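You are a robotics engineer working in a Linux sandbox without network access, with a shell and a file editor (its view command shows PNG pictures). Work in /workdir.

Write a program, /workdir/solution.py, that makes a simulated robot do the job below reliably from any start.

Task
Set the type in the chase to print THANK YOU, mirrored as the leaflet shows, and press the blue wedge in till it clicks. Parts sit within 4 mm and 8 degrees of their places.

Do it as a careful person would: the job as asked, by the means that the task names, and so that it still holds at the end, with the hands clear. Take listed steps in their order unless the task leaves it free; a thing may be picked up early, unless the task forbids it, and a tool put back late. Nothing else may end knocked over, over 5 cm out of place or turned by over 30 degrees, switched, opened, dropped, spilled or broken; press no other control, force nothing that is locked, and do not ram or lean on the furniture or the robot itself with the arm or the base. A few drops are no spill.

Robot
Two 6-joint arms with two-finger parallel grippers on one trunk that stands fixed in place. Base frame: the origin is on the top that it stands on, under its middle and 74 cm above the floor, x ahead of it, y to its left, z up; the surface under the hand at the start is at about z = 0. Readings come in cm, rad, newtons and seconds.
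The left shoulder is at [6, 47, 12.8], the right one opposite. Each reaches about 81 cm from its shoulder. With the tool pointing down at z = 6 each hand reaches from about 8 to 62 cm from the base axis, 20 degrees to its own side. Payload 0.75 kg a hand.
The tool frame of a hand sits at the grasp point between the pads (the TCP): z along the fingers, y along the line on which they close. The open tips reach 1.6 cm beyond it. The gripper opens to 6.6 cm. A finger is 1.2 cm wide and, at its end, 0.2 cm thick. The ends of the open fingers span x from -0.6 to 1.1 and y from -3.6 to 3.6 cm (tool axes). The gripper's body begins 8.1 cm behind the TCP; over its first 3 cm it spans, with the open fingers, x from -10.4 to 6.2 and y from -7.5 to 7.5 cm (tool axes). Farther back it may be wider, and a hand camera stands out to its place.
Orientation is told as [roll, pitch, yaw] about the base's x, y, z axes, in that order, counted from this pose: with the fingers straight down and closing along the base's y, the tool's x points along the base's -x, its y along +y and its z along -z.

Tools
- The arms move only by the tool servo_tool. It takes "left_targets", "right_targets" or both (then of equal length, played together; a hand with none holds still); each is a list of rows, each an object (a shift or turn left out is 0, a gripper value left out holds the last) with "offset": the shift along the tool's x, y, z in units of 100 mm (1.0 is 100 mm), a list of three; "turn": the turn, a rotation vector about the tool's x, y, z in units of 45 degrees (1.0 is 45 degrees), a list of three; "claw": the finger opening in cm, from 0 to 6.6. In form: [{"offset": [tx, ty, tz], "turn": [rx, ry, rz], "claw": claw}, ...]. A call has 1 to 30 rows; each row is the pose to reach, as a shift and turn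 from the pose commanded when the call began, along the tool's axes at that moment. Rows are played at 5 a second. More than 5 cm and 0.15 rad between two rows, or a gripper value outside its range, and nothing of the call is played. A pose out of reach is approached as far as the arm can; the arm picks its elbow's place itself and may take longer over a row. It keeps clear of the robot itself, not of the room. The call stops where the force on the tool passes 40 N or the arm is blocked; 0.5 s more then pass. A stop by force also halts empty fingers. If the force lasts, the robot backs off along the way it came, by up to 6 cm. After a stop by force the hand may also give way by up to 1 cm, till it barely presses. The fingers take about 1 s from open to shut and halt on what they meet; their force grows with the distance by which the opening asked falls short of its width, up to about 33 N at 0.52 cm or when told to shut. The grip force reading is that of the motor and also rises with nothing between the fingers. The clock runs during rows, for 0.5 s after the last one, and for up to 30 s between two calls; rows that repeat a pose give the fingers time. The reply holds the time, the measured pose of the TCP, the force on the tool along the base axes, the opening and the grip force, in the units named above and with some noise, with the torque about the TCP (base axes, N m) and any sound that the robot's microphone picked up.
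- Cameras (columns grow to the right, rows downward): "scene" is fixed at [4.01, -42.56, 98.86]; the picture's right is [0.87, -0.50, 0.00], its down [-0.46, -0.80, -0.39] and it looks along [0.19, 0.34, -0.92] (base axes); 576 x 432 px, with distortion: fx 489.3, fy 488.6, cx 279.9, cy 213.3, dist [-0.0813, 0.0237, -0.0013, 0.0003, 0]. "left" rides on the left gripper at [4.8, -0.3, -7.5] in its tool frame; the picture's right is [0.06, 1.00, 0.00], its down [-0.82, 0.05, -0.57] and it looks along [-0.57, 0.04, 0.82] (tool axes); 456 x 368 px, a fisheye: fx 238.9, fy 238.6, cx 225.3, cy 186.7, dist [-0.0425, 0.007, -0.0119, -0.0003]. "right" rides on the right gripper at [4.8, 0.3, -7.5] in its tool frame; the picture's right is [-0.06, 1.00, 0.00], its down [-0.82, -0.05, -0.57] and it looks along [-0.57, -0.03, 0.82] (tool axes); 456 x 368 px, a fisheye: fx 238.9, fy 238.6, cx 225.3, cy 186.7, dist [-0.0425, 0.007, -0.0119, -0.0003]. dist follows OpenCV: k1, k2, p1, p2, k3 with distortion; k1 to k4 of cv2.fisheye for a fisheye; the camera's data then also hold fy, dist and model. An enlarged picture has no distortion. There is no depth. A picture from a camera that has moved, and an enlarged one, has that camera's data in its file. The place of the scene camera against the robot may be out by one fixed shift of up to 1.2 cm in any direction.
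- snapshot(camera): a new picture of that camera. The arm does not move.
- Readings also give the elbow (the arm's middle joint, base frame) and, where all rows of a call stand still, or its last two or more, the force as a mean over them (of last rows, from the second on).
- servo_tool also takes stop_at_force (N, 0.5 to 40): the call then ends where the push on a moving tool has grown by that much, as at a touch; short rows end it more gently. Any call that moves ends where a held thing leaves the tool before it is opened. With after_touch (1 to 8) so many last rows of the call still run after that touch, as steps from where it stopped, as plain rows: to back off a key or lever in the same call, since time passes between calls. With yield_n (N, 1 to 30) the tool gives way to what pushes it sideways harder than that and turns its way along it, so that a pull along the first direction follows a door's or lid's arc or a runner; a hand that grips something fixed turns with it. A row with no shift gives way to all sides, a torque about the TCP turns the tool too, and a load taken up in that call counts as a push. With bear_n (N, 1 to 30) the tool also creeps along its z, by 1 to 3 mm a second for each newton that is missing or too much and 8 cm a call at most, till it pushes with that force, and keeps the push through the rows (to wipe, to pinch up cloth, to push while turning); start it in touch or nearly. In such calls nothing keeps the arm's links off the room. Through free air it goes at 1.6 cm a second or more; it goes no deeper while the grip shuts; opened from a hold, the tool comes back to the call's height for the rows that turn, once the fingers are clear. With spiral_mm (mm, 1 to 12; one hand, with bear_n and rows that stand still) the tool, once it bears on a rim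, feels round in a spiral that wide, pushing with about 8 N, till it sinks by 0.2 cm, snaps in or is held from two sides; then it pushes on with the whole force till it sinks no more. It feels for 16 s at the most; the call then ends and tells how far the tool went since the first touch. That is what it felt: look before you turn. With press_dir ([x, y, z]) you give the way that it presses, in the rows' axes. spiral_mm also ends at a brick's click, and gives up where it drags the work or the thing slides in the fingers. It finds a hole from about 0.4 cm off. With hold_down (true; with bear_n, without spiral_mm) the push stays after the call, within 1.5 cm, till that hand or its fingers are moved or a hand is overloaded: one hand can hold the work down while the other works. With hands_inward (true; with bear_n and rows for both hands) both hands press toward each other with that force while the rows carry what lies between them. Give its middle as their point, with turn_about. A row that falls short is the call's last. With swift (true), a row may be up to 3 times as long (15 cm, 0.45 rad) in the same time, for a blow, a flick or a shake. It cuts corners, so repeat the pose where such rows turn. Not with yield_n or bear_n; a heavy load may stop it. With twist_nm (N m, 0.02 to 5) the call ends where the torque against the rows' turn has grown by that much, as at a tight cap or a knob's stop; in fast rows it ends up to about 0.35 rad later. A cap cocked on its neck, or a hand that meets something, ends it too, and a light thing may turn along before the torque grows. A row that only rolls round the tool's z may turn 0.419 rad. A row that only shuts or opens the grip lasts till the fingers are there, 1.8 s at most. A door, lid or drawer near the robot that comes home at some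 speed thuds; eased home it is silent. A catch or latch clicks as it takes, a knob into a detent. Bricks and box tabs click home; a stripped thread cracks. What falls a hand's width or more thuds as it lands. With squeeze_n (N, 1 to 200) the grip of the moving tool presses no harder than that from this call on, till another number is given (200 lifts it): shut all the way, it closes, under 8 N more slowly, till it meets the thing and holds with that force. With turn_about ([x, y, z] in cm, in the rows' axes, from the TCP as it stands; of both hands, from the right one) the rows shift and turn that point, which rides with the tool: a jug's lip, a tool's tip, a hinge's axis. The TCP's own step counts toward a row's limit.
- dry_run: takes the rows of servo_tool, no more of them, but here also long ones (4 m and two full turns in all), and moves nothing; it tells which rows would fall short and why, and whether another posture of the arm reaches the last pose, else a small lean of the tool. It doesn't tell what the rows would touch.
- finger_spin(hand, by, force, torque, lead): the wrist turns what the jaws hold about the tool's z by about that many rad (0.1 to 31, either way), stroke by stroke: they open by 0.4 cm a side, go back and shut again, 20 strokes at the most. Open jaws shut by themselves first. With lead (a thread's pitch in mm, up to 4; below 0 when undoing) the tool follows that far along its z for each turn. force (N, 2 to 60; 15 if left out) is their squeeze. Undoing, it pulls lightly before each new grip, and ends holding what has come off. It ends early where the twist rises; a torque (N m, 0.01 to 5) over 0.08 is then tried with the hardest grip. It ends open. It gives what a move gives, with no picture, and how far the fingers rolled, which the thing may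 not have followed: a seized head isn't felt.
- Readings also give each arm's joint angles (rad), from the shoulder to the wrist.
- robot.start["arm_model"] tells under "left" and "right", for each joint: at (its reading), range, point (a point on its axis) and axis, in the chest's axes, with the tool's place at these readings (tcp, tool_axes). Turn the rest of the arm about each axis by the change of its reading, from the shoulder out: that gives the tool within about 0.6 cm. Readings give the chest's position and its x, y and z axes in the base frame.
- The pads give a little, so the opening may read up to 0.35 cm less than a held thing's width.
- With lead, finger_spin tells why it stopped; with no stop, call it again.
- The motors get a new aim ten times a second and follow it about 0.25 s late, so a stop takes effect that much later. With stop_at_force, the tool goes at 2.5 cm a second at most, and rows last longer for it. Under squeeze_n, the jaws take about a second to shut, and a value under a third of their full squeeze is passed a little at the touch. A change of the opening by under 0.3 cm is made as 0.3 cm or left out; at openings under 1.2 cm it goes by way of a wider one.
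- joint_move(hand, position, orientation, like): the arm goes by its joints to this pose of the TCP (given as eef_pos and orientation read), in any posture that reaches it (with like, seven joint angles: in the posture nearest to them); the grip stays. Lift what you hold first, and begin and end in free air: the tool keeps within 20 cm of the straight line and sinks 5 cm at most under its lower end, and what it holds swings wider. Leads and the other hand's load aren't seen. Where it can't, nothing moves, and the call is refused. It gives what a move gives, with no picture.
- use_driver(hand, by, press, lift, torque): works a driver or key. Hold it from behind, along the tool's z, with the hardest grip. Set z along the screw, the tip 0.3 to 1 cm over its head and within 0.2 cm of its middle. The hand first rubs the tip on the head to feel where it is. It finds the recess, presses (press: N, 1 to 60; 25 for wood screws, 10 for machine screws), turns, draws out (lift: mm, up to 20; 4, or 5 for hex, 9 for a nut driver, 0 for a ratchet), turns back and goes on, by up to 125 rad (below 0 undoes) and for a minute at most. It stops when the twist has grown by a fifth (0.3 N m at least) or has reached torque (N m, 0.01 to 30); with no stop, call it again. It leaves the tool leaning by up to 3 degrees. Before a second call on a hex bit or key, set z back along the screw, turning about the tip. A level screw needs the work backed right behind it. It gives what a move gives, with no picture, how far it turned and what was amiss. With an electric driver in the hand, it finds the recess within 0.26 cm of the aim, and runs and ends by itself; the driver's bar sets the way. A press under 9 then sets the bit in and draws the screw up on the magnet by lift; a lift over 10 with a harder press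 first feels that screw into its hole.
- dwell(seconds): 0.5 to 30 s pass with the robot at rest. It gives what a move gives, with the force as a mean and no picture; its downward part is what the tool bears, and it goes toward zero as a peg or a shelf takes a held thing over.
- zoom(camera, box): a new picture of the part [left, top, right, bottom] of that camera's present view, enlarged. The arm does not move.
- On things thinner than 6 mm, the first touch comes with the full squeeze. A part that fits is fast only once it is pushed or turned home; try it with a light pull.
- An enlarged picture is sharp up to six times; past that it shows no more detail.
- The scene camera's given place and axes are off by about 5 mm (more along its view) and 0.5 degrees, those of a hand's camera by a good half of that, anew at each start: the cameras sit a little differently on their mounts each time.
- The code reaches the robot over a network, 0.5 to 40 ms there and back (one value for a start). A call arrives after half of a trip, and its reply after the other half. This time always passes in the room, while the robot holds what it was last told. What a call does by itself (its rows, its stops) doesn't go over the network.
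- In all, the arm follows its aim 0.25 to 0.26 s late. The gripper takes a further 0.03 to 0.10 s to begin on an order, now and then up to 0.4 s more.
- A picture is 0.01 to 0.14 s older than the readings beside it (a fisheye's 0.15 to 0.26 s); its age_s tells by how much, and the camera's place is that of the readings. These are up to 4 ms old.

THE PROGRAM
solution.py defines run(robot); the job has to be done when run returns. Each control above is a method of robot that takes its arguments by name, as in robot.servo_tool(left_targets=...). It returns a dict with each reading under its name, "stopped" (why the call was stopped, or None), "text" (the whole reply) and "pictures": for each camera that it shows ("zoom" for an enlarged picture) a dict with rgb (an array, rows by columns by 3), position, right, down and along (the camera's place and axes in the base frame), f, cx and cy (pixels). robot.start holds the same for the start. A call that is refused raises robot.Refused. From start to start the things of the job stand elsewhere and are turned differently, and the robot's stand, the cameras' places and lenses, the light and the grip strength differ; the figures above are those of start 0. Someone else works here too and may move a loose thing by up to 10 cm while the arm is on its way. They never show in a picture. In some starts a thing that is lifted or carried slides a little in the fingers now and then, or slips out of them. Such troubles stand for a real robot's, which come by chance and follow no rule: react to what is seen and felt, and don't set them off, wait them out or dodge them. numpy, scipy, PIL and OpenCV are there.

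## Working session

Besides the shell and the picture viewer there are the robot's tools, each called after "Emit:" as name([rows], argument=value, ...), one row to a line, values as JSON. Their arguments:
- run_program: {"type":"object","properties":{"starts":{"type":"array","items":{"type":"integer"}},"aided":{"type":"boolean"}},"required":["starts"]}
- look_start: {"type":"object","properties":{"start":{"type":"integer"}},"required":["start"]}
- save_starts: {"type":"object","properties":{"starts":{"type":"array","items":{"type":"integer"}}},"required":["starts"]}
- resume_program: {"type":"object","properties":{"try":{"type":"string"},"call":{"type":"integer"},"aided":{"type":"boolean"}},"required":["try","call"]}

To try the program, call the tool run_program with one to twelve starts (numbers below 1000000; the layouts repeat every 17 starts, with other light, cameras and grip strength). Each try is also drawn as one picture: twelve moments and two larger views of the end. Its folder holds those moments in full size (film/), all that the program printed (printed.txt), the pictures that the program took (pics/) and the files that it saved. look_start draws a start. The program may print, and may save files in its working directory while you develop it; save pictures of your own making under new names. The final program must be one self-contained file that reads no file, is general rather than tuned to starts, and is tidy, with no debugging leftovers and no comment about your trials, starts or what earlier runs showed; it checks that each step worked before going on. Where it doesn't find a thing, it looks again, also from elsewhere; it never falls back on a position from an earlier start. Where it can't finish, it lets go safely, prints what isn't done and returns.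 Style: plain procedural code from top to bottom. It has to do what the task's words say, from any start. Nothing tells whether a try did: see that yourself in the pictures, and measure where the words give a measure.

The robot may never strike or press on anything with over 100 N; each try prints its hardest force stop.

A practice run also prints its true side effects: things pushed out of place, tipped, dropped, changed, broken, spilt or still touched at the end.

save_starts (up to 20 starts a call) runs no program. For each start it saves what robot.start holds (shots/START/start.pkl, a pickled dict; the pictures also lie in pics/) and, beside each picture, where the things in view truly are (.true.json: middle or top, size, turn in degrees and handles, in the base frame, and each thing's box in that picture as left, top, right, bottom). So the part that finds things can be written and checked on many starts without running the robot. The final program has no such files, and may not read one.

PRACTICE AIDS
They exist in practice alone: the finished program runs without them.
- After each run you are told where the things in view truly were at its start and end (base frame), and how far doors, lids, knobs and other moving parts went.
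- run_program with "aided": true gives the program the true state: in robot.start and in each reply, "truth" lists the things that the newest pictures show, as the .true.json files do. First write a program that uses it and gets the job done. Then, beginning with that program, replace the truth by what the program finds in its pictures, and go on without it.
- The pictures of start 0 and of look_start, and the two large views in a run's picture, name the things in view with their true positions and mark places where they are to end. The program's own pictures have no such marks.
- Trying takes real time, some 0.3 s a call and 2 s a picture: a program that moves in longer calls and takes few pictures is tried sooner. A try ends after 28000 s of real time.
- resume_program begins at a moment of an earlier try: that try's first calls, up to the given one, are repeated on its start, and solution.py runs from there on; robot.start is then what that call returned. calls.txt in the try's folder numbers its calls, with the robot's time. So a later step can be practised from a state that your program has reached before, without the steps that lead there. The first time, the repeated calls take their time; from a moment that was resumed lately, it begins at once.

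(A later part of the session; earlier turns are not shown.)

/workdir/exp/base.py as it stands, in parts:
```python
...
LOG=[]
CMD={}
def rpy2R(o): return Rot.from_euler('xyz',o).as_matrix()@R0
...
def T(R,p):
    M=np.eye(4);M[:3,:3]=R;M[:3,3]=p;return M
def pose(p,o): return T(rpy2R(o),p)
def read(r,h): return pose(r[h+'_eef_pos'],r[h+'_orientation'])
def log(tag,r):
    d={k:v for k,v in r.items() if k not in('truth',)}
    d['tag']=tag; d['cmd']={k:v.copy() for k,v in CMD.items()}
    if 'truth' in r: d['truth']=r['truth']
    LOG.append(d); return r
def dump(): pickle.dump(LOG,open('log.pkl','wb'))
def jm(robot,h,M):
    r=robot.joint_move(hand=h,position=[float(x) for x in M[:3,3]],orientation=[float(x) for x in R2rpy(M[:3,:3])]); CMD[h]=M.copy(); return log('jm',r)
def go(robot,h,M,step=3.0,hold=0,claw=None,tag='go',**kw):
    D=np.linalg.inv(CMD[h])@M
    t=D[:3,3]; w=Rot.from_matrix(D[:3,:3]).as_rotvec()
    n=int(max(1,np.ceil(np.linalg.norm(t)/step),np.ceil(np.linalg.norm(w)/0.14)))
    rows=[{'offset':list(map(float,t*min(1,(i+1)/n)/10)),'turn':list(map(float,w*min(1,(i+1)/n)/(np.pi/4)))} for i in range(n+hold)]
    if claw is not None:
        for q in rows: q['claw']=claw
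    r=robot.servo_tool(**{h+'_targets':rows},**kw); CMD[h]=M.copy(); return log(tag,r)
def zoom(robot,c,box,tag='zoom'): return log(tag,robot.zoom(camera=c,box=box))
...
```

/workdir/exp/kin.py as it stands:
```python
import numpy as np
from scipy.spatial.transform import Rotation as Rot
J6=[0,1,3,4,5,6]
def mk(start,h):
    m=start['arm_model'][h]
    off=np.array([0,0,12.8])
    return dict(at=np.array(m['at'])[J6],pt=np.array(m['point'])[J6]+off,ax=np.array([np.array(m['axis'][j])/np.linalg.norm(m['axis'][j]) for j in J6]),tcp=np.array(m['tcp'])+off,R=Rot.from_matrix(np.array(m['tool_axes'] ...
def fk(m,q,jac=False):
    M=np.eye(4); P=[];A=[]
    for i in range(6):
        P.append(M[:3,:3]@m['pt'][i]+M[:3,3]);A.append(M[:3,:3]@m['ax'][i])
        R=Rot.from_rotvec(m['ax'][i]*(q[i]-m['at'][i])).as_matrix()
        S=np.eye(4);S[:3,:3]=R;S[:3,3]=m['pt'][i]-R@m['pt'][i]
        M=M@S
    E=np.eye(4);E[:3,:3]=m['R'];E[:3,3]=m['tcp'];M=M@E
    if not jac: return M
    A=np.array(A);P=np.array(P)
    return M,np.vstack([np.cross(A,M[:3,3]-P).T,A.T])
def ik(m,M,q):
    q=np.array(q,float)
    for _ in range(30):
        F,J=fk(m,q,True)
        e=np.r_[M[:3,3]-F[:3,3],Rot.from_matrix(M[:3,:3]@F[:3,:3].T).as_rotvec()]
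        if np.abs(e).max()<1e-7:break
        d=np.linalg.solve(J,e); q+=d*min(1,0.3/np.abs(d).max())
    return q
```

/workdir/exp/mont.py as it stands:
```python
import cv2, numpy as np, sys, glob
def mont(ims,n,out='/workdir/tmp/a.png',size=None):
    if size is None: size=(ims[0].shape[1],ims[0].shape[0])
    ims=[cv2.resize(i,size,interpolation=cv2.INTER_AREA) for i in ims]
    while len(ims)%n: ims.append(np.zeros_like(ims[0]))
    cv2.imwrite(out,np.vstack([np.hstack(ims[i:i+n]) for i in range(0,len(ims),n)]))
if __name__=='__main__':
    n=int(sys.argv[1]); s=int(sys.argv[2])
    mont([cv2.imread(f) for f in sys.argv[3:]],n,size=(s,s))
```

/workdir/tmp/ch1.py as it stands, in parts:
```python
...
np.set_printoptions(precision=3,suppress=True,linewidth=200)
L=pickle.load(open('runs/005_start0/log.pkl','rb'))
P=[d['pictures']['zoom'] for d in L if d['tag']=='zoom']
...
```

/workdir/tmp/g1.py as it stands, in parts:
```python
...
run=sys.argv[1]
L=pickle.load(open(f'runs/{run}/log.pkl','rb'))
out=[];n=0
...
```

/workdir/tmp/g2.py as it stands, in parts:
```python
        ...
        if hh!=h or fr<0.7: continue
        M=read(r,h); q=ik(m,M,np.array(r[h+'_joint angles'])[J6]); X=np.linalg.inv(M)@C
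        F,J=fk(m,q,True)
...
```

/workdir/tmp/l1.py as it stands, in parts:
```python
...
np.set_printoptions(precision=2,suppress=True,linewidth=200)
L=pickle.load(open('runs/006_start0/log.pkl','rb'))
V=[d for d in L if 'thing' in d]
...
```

View /workdir/tmp/a.png

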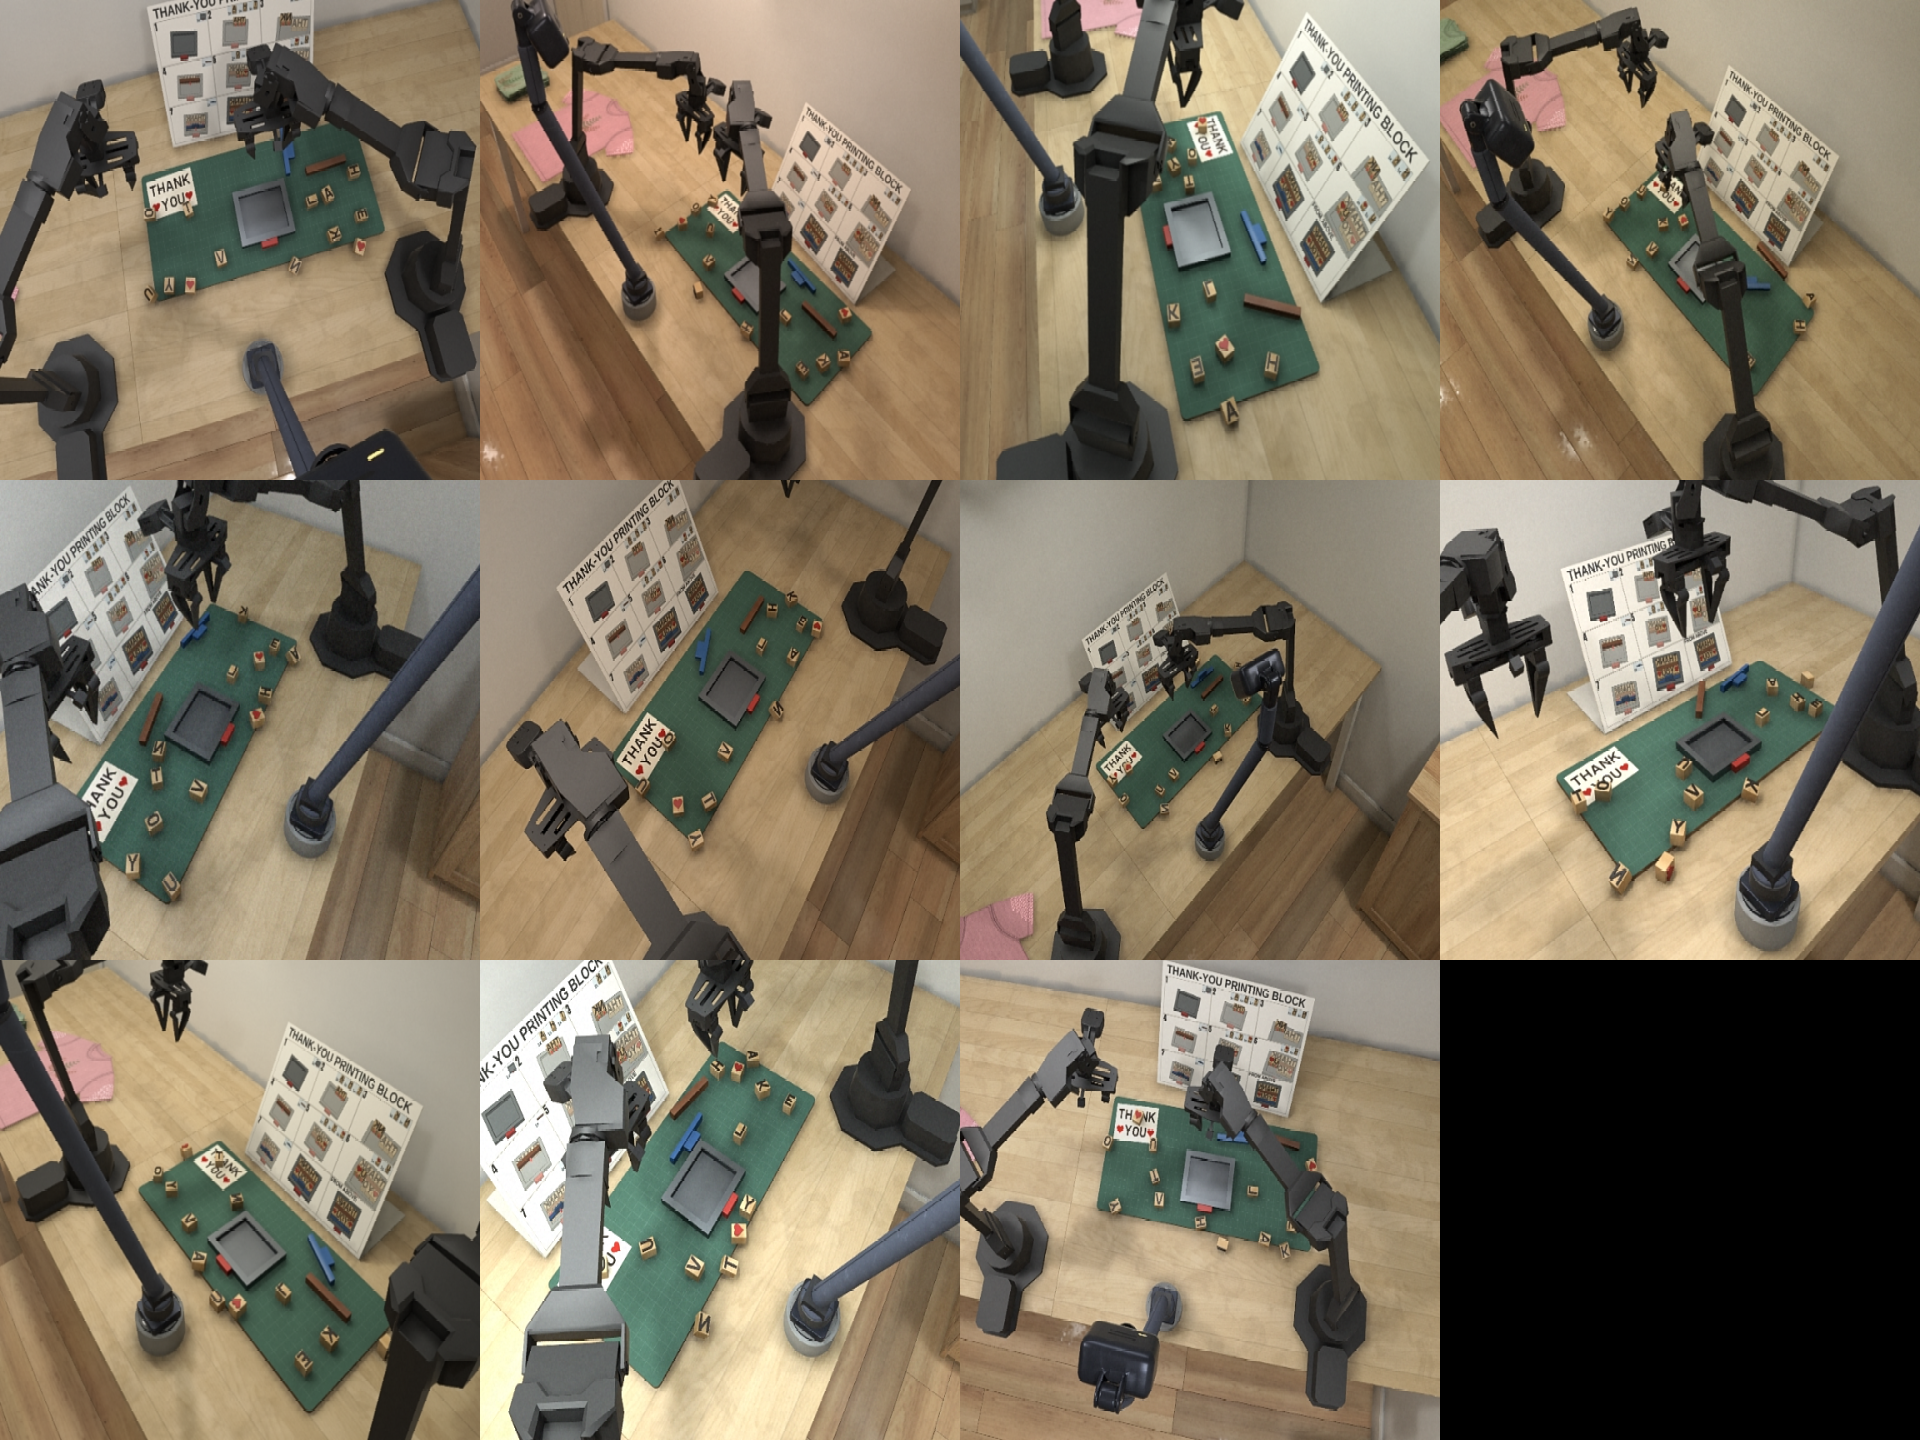

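```bash
cd /workdir; cat exp/base.py exp/kin.py > solution.py; cat >> solution.py <<'EOF'
def mv(robot,h,M,**k):
    r=go(robot,h,M,hold=3,**k)
    if r['stopped']: CMD[h]=read(r,h); print(r['stopped'])
    return r
def view(robot,h,pt,o,dist,half,up=0.0):
    R=rpy2R(o)
    a=0.57-up
    d=R@np.array([-a,0,np.sqrt(1-a*a)])
    cam=np.array(pt)-d*dist
    p=cam-R@np.array([4.8,0,-7.5])
    mv(robot,h,T(R,p+[0,0,0.7]))
    cy=187-239*(np.arcsin(0.57)-np.arcsin(a))
    return zoom(robot,h,[225-half,max(0,cy-half),225+half,cy+half],tag='view')
def run(robot):
    log('start',robot.start)
    jm(robot,'right',pose([25,-40,22],[0,0,0]))
    jm(robot,'left',pose([30,25,25],[0,0,0]))
    print(robot.dry_run(right_targets=[{'offset':[0,0,1.0]},{'offset':[2,0,1.9]},{'offset':[-5,0,1.0]}]))
    s=robot.start['pictures']['scene']
    p=np.array([25,12,20.]); d=p-s['position']; dist=np.linalg.norm(d); d/=dist
    z=np.array([0,0,-1.]); z-=d*(z@d); z/=np.linalg.norm(z)
    for R,c in ((np.c_[-d,np.cross(z,-d),z],6.6),(np.c_[-d,np.cross(z,-d),z],3.0),(np.c_[np.cross(d,z),d,z],3.0)):
        mv(robot,'left',T(R,p),claw=c)
        for back,half in ((9,105),(1,45)):
            Y=p-z*back-s['position']; Y=np.array([Y@s['right'],Y@s['down'],Y@s['along']]); u,v=Y[:2]/Y[2]*s['f']+[s['cx'],s['cy']]
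            zoom(robot,'scene',[max(0,u-half),max(0,v-half),u+half,v+half],tag='grip')
    mv(robot,'left',pose([30,25,22],[0,0,0]),claw=6.6)
    tr=[t for t in robot.start['truth'] if ('block' in t['name'] or 'wedge' in t['name'] or 'bar' in t['name'])]
    tr.append(dict(name='letter e type block',centre=[23,-43.9,2],yaw=1,tilt=0))
    for h in ('left','right'):
        for t in sorted(tr,key=lambda t:t['centre'][1]):
            if (t['centre'][1]>-5)!=(h=='left'): continue
            big='block' not in t['name']
            base=np.arctan2(t['centre'][1]-(47 if h=='left' else -47),t['centre'][0]-6)
            for o,up in (([0,0.0,base+1.9],0.25),([0,0.0,base-0.3],0.25),([0,0,base-1.9],0.1)):
                if np.hypot(t['centre'][0]-6,t['centre'][1]-(47 if h=='left' else -47))<22 and o[2]==base-0.3: continue
                view(robot,h,t['centre'],o,16,120 if big else 70,up=up)
                LOG[-1]['thing']=t
        mv(robot,h,pose([30,40 if h=='left' else -40,22],[0,0,0]))
    dump()
EOF
```

```text
(no output)
```

Emit:
run_program(starts=[13], aided=true)

```text
start 13: the program ran to its end; ended at 90 s after 101 calls; force stops 0; side effects: none; picture: runs/008_start13/film.png
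truly, at the start (base frame, cm): letter t type block middle [36.4, 13.6, 2.0], turned -99.0 degrees; letter h type block middle [27.2, -42.2, 2.0], turned 79.0 degrees; letter a type block middle [35.0, -41.7, 2.0], turned 49.0 degrees; letter n type block middle [19.0, 15.4, 1.6], turned -168.0 degrees; letter k type block middle [17.1, -14.6, 1.6], turned -58.0 degrees; heart type block middle [31.6, -52.2, 1.2], turned -103.0 degrees; letter y type block middle [19.0, 2.7, 2.0], turned -139.0 degrees; letter o type block middle [35.4, 8.6, 2.0], turned 135.0 degrees; letter u type block middle [29.5, -7.5, 2.0], turned 14.0 degrees; heart type block middle [15.7, 8.2, 1.2], turned 105.0 degrees; walnut spacing bar middle [43.9, -25.0, 1.6], turned 134.0 degrees; blue locking wedge middle [43.3, -37.7, 1.6], turned -80.0 degrees; letter v type block middle [23.0, -4.5, 2.0], turned -86.0 degrees; steel chase middle [29.3, -18.0, 1.6], turned -90.0 degrees; type project board middle [32.5, -18.0, 0.4], turned -90.0 degrees; letter l type block middle [29.2, -31.5, 2.0], turned -176.0 degrees
truly, at the end (base frame, cm): letter t type block middle [36.4, 13.6, 2.0], turned -99.0 degrees; letter h type block middle [27.2, -42.2, 2.0], turned 79.0 degrees; letter a type block middle [30.3, -36.6, 2.0], turned 53.0 degrees; letter n type block middle [19.0, 15.4, 1.6], turned -168.0 degrees; letter k type block middle [17.1, -14.6, 1.6], turned -58.0 degrees; heart type block middle [31.6, -52.2, 1.2], turned -103.0 degrees; letter y type block middle [19.0, 2.7, 2.0], turned -139.0 degrees; letter o type block middle [35.4, 8.6, 2.0], turned 135.0 degrees; letter u type block middle [29.5, -7.5, 2.0], turned 14.0 degrees; heart type block middle [15.7, 8.2, 1.2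], turned 105.0 degrees; walnut spacing bar middle [43.9, -25.0, 1.6], turned 134.0 degrees; blue locking wedge middle [43.3, -37.7, 1.6], turned -80.0 degrees; letter e type block middle [23.0, -43.9, 2.0], turned 1.0 degrees; letter l type block middle [29.2, -31.5, 2.0], turned -176.0 degrees; letter v type block middle [23.0, -4.5, 2.0], turned -86.0 degrees; steel chase middle [29.3, -18.0, 1.6], turned -90.0 degrees
 robot's body; short by 14.4 cm and 0.0 rad; no clear posture reaches the last pose from here)", 'right hand would fall short': "row 2, 3 (row 2: the arm would meet the robot's body; short by 14.4 cm and 0.0 rad; no clear posture reaches the last pose from here)", 'truth': [{'name': 'letter t type block', 'centre': [36.4, 13.6, 2.0], 'size': [2.2, 3.0, 2.3], 'yaw': -99.0, 'tilt': 0, 'foot_top_z': [0.8, 3.1]}, {'name': 'letter h type block', 'centre': [27.2, -42.2, 2.0], 'size': [2.3, 3.0, 2.3], 'yaw': 79.0, 'tilt': 0, 'foot_top_z': [0.8, 3.1]}, {'name': 'letter a type block', 'centre': [35.0, -41.7, 2.0], 'size': [2.5, 3.0, 2.3], 'yaw': 49.0, 'tilt': 0, 'foot_top_z': [0.8, 3.1]}, {'name': 'letter n type block', 'centre': [19.0, 15.4, 1.6], 'size': [2.4, 3.0, 2.3], 'yaw': -168.0, 'tilt': 20, 'foot_top_z': [0.0, 3.2]}, {'name': 'letter k type block', 'centre': [17.1, -14.6, 1.6], 'size': [2.4, 3.0, 2.3], 'yaw': -58.0, 'tilt': 16, 'foot_top_z': [0.0, 3.3]}, {'name': 'heart type block', 'centre': [31.6, -52.2, 1.2], 'size': [2.5, 3.0, 2.3], 'yaw': -103.0, 'tilt': 90, 'foot_top_z': [0.0, 2.5]}, {'name': 'letter y type block', 'centre': [19.0, 2.7, 2.0], 'size': [2.5, 3.0, 2.3], 'yaw': -139.0, 'tilt': 0, 'foot_top_z': [0.8, 3.1]}, {'name': 'letter o type block', 'centre': [35.4, 8.6, 2.0], 'size': [2.2, 3.0, 2.3], 'yaw': 135.0, 'tilt': 0, 'foot_top_z': [0.8,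 3.1]}, {'name': 'letter u type block', 'centre': [29.5, -7.5, 2.0], 'size': [2.2, 3.0, 2.3], 'yaw': 14.0, 'tilt': 0, 'foot_top_z': [0.8, 3.1]}, {'name': 'heart type block', 'centre': [15.7, 8.2, 1.2], 'size': [2.5, 3.0, 2.3], 'yaw': 105.0, 'tilt': 90, 'foot_top_z': [0.0, 2.5]}, {'name': 'walnut spacing bar', 'centre': [43.9, -25.0, 1.6], 'size': [11.8, 1.6, 1.6], 'yaw': 134.0, 'tilt': 0, 'foot_top_z': [0.8, 2.4]}, {'name': 'blue locking wedge', 'centre': [43.3, -37.7, 1.6], 'size': [11.8, 1.6, 3.2], 'yaw': -80.0, 'tilt': 90, 'foot_top_z': [0.8, 2.4]}, {'name': 'letter e type block', 'centre': [23.0, -43.9, 2.0], 'size': [2.0, 3.0, 2.3], 'yaw': 1.0, 'tilt': 0, 'foot_top_z': [0.8, 3.1]}, {'name': 'letter l type block', 'centre': [29.2, -31.5, 2.0], 'size': [2.0, 3.0, 2.3], 'yaw': -176.0, 'tilt': 0, 'foot_top_z': [0.8, 3.1]}, {'name': 'steel chase', 'centre': [29.3, -18.0, 1.6], 'size': [14.8, 13.5, 1.5], 'yaw': -90.0, 'tilt': 0, 'foot_top_z': [0.8, 2.3]}, {'name': 'type project board', 'centre': [32.5, -18.0, 0.4], 'size': [64.0, 28.0, 0.8], 'yaw': -90.0, 'tilt': 0, 'foot_top_z': [0.0, 0.8]}], 'pictures': {}}
```

```bash
cd /workdir; python3 exp/mont.py 3 560 $(ls runs/008_start13/pics/*zoom.png | head -6)
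```

```text
(no output)
```

View /workdir/tmp/a.png

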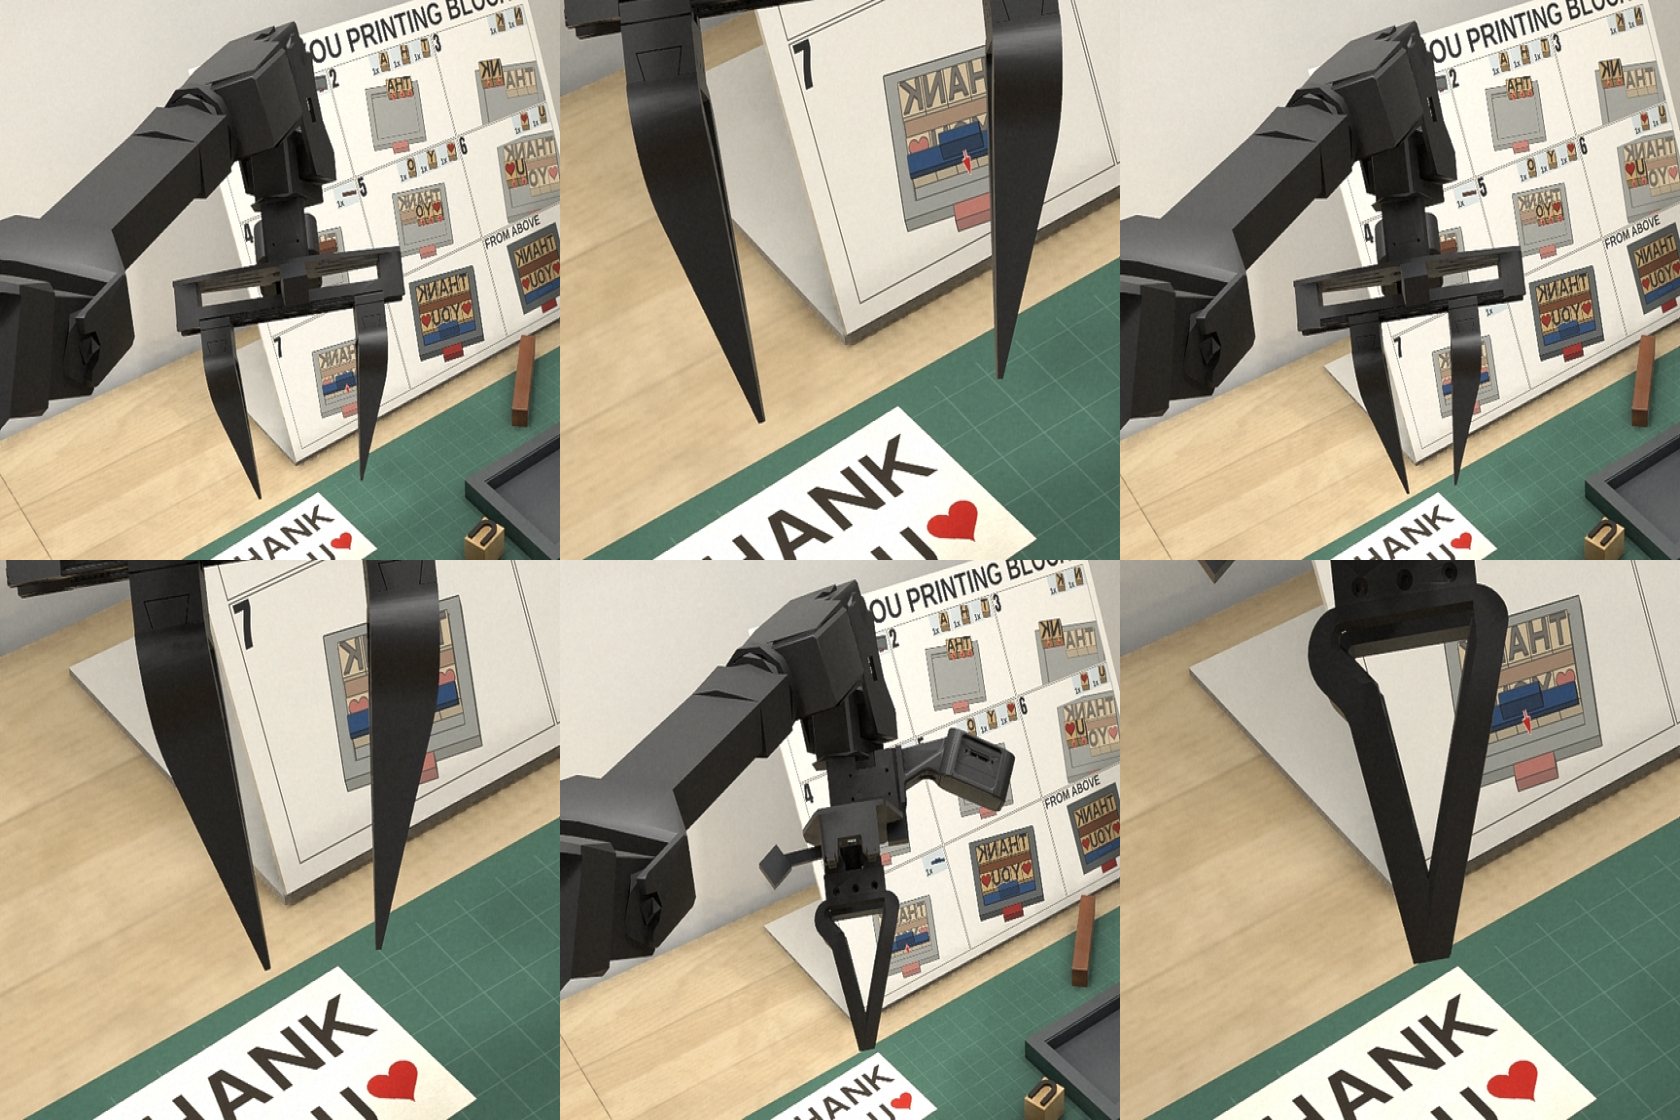

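```bash
cd /workdir; cat > tmp/v.py <<'EOF'
import sys,pickle; sys.path.insert(0,'exp')
from mont import mont
L=pickle.load(open('runs/008_start13/log.pkl','rb'))
V=[d for d in L if 'thing' in d]
S=[d for d in V if d['thing']['tilt']==90 or ' e ' in d['thing']['name'] or 'bar' in d['thing']['name']]
mont([d['pictures']['zoom']['rgb'][...,::-1].copy() for d in S],5,size=(380,380))
print(len(V),[d['thing']['name'] for d in S])
EOF
python3 tmp/v.py; head -c 700 runs/008_start13/printed.txt
```

```text
43 ['heart type block', 'heart type block', 'heart type block', 'heart type block', 'heart type block', 'heart type block', 'letter e type block', 'letter e type block', 'blue locking wedge', 'blue locking wedge', 'blue locking wedge', 'walnut spacing bar', 'walnut spacing bar', 'walnut spacing bar']
{'stopped': None, 'text': "right hand would fall short: row 2, 3 (row 2: the arm would meet the robot's body; short by 14.4 cm and 0.0 rad; no clear posture reaches the last pose from here)", 'right hand would fall short': "row 2, 3 (row 2: the arm would meet the robot's body; short by 14.4 cm and 0.0 rad; no clear posture reaches the last pose from here)", 'truth': [{'name': 'letter t type block', 'centre': [36.4, 13.6, 2.0], 'size': [2.2, 3.0, 2.3], 'yaw': -99.0, 'tilt': 0, 'foot_top_z': [0.8, 3.1]}, {'name': 'letter h type block', 'centre': [27.2, -42.2, 2.0], 'size': [2.3, 3.0, 2.3], 'yaw': 79.0, 'tilt': 0, 'foot_top_z': [0.8, 3.1]}, {'name': 'letter a type block', 'centre': [35.0, -41.7
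```

View /workdir/tmp/a.png

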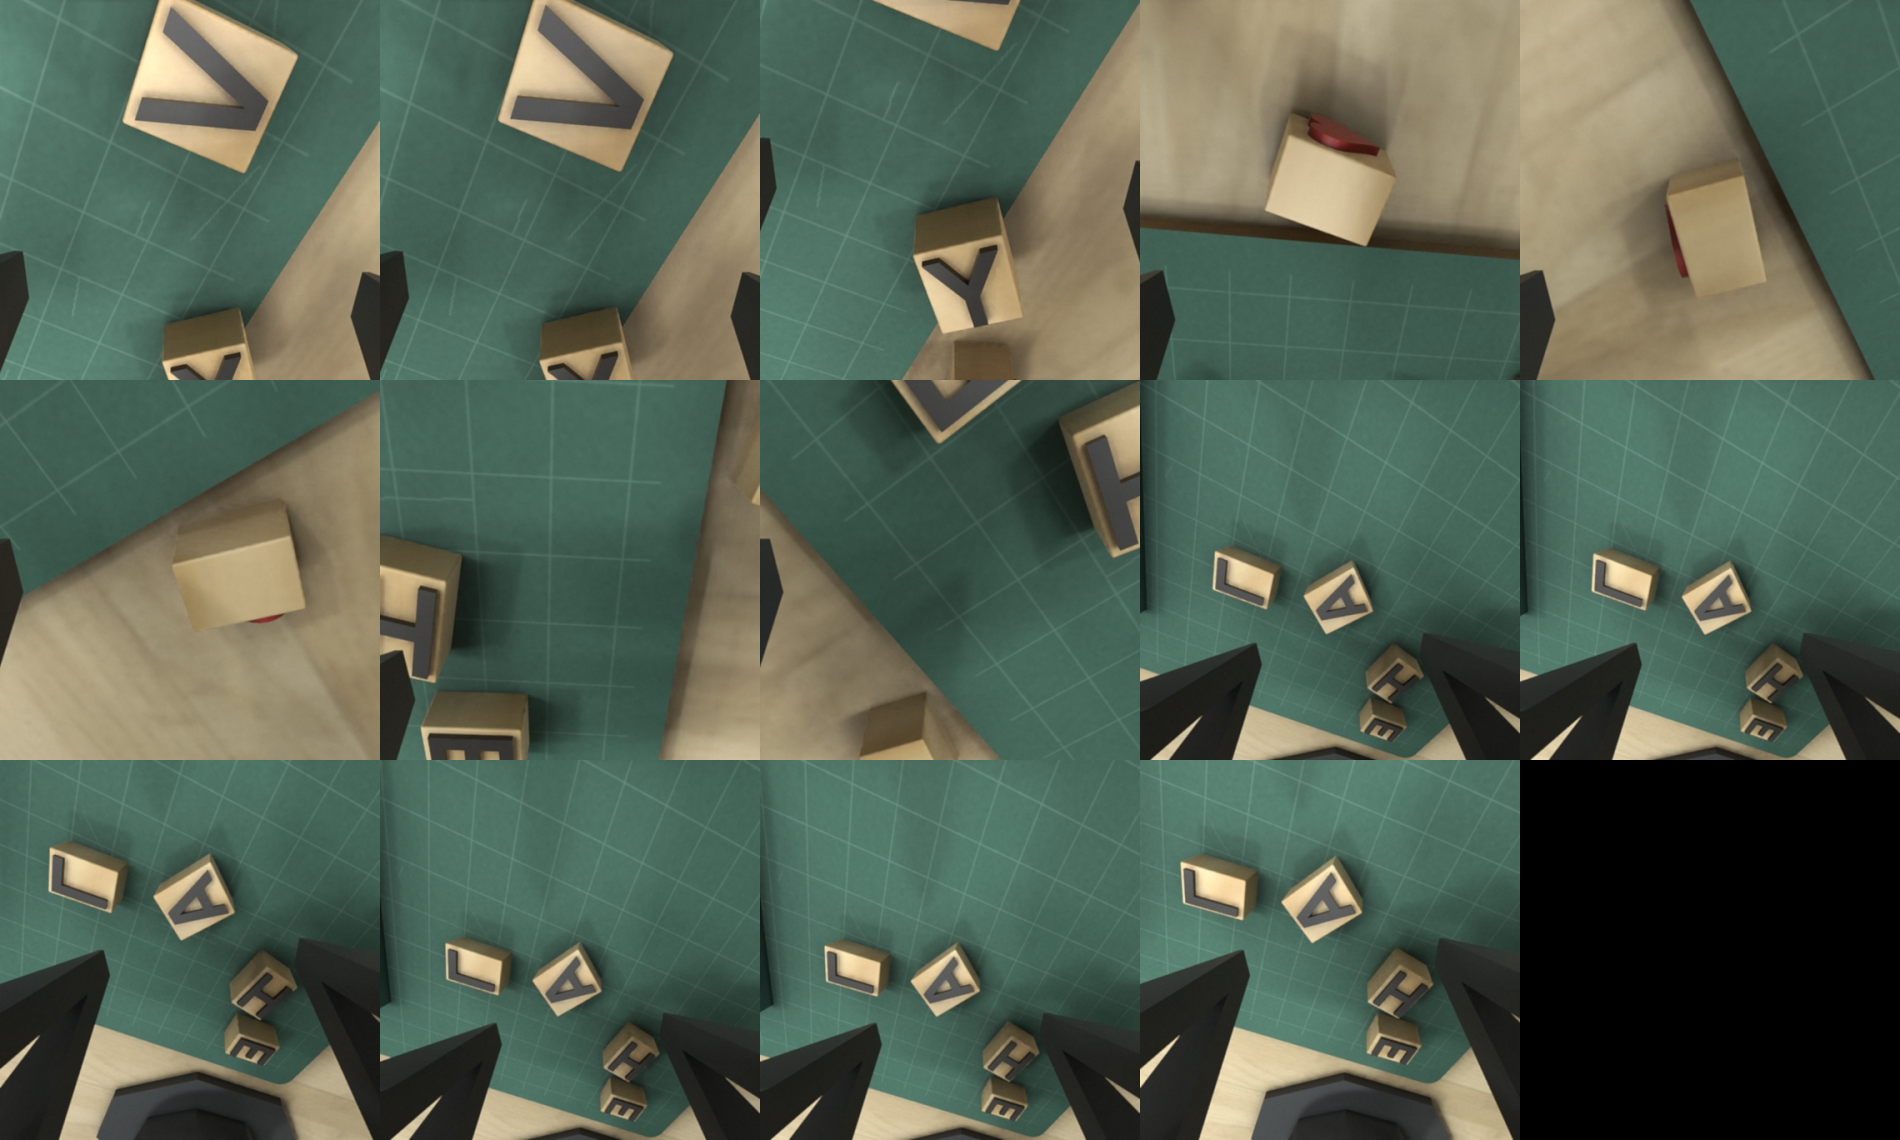

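```bash
cd /workdir; export OMP_NUM_THREADS=1 OPENBLAS_NUM_THREADS=1; cat > tmp/an3.py <<'EOF'
import sys,pickle; sys.path.insert(0,'exp')
from base import *; from kin import *
import matplotlib; matplotlib.use('Agg'); import matplotlib.pyplot as plt
fig,ax=plt.subplots(2,6,figsize=(19,8))
for run,col in (('005_start0','k'),('006_start0','m'),('007_start3','r'),('007_start6','b'),('008_start13','g')):
  L=pickle.load(open(f'runs/{run}/log.pkl','rb'))
  for n,h in enumerate(('right','left')):
    m=mk(L[0],h); qp=None; mx=0
    for d in L[1:]:
        if 'clock' not in d or h not in d['cmd']: continue
        if any('out of reach' in k for k in d) or d['stopped']: break
        q=np.array(d[h+'_joint angles'])[J6]
        M=read(d,h); qc=ik(m,d['cmd'][h],q); qr=ik(m,M,q); mx=max(mx,np.abs(qr-q).max())
        F,J=fk(m,q,True); com=F[:3,3]-F[:3,2]*10
        lev=(J[2]+np.cross(J[3:].T,com-F[:3,3])[:,2])/30
        if qp is not None and d['tag']=='go':
            for j in range(6):
                if abs(qr[j]-qp[j])>0.01: ax[n,j].plot(lev[j] if j in(1,2,3,4) else qr[j]-qp[j],(qc-qr)[j]*1000,col+('^' if qr[j]>qp[j] else 'v'),mfc=col if qr[j]>qp[j] else 'none',ms=5)
        qp=qr
    print(run,h,mx)
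for a in ax.ravel(): a.grid()
plt.tight_layout();plt.savefig('tmp/a.png',dpi=90)
EOF
python3 tmp/an3.py
```

```text
Traceback (most recent call last):
  File "/workdir/tmp/an3.py", line 3, in <module>
    import matplotlib; matplotlib.use('Agg'); import matplotlib.pyplot as plt
    ^^^^^^^^^^^^^^^^^
ModuleNotFoundError: No module named 'matplotlib'
```

View /workdir/tmp/a.png

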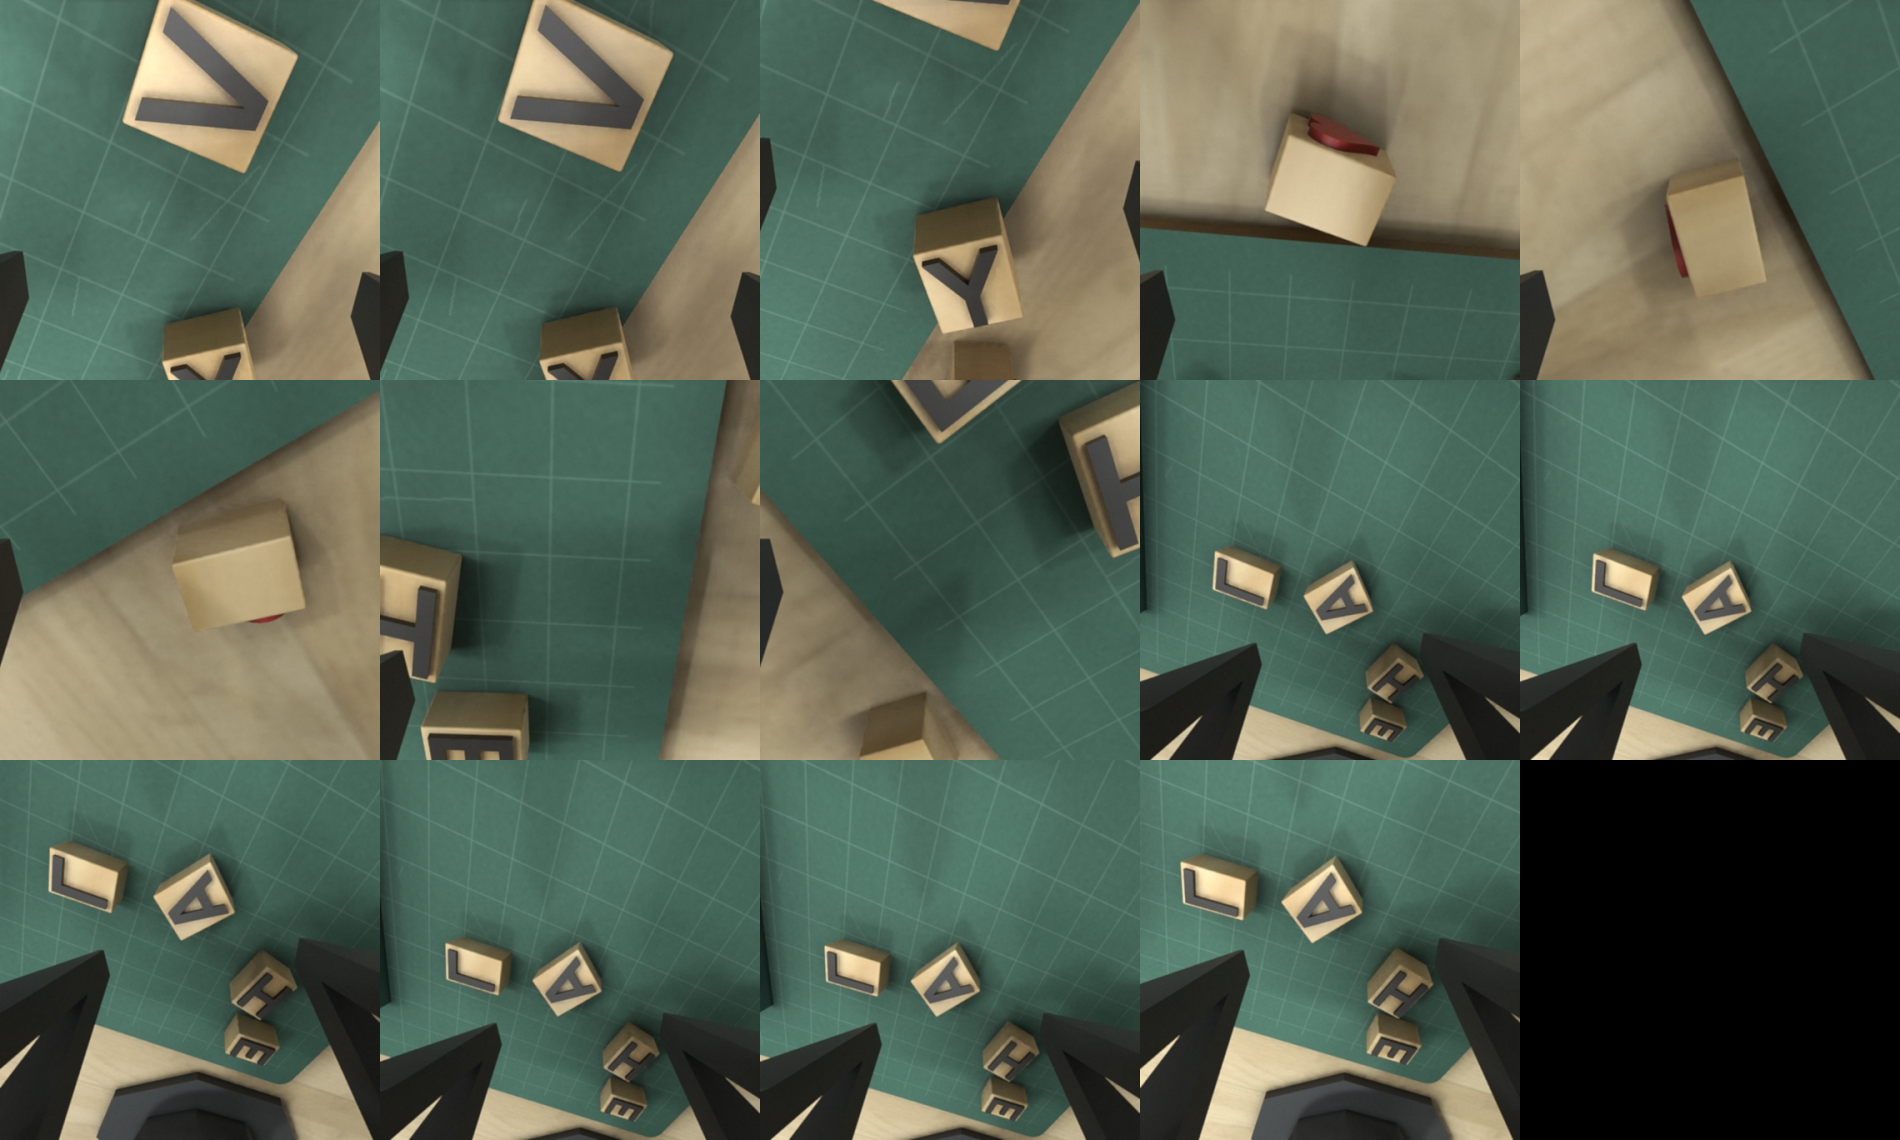

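```bash
cd /workdir; export OMP_NUM_THREADS=1 OPENBLAS_NUM_THREADS=1; cat > tmp/an3.py <<'EOF'
import sys,pickle; sys.path.insert(0,'exp')
from base import *; from kin import *
np.set_printoptions(precision=1,suppress=True,linewidth=200)
for run in ('006_start0','007_start3','007_start6','008_start13'):
  L=pickle.load(open(f'runs/{run}/log.pkl','rb'))
  for n,h in enumerate(('right','left')):
    m=mk(L[0],h); qp=None; mx=0; S={}
    for d in L[1:]:
        if 'clock' not in d or h not in d['cmd']: continue
        if any(h+' hand out of reach' in k for k in d) or d['stopped']: break
        q=np.array(d[h+'_joint angles'])[J6]
        M=read(d,h); qc=ik(m,d['cmd'][h],q); qr=ik(m,M,q); mx=max(mx,np.abs(qr-q).max())
        F,J=fk(m,q,True); com=F[:3,3]-F[:3,2]*10
        lev=(J[2]+np.cross(J[3:].T,com-F[:3,3])[:,2])/30
        if qp is not None and d['tag']=='go':
            for j in range(6):
                if abs(qr[j]-qp[j])>0.01: S.setdefault((j,int(np.sign(qr[j]-qp[j]))),[]).append((lev[j],(qc-qr)[j]*1000))
        qp=qr
    print(run,h,'%.4f'%mx,end=' | ')
    for j in range(6):
        for s in (1,-1):
            a=np.array(S.get((j,s),[]))
            if len(a)<3: continue
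            if j in (1,2):
                c=np.polyfit(a[:,0]+1,a[:,1],1); print(f'j{j}{"+-"[s<0]} {c[1]:.0f}{c[0]:+.0f}L~{np.std(a[:,1]-np.polyval(c,a[:,0]+1)):.1f}',end=' ')
            else: print(f'j{j}{"+-"[s<0]} {a[:,1].mean():.1f}~{a[:,1].std():.1f}',end=' ')
    print()
EOF
python3 tmp/an3.py
```

```text
006_start0 right 0.0034 | j0+ -0.0~4.4 j0- -5.0~1.4 j1+ -2+7L~1.9 j1- -30+21L~1.4 j2+ 8-53L~4.0 j2- -20+40L~2.6 j3+ 3.9~1.5 j3- 0.0~2.1 j4+ 4.5~2.6 j4- -1.8~3.0 j5+ 1.4~3.0 j5- -2.8~7.6 
006_start0 left 0.0026 | j0+ 9.9~13.4 j1+ 5+10L~0.4 j1- -35+17L~1.9 j2+ -5+54L~2.6 j2- -16-1L~0.2 j3+ 3.2~0.8 j3- 1.2~3.0 j4+ 5.4~0.9 j4- -3.6~2.5 j5+ 6.5~1.8 j5- -18.0~30.7 
007_start3 right 0.0027 | j0+ 2.0~1.9 j0- -3.6~2.7 j1+ -0+5L~2.8 j1- -29+24L~2.4 j2+ -0+17L~4.7 j2- -14+4L~3.8 j3+ 3.0~3.6 j3- -1.7~4.2 j4+ 2.9~3.5 j4- -4.8~3.4 j5+ 3.2~3.6 j5- -6.7~2.8 
007_start3 left 0.0032 | j0+ 3.3~1.7 j0- -3.0~2.6 j1+ -4+1L~2.3 j1- -40+1L~2.3 j2+ -10+103L~6.8 j2- -12+22L~3.9 j3+ 4.1~2.0 j3- -3.9~4.3 j4+ 2.9~2.2 j4- -0.4~3.9 j5+ 4.6~3.1 j5- -4.4~3.4 
007_start6 right 0.0024 | j0+ 1.1~1.8 j0- -3.7~1.8 j1+ -0+9L~1.4 j1- -27+27L~2.0 j2+ 1+29L~3.8 j2- -16+24L~2.2 j3+ 3.7~2.6 j3- -1.9~2.8 j4+ 2.7~2.8 j4- -5.5~2.6 j5+ 2.6~3.9 j5- -6.1~3.7 
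007_start6 left 0.0031 | j0+ 2.7~1.2 j0- -1.9~2.0 j1+ 2+11L~1.0 j1- -32+16L~1.9 j2+ -6+67L~6.8 j2- -16+14L~2.4 j3+ 3.4~1.6 j3- -1.6~3.4 j4+ 3.6~1.9 j4- -0.2~3.1 j5+ 5.3~1.8 j5- -4.5~3.2 
008_start13 right 0.0026 | 
008_start13 left 0.0034 | j1+ -4+4L~2.3 j2- -12-24L~2.4 j5- -5.8~1.9 
```

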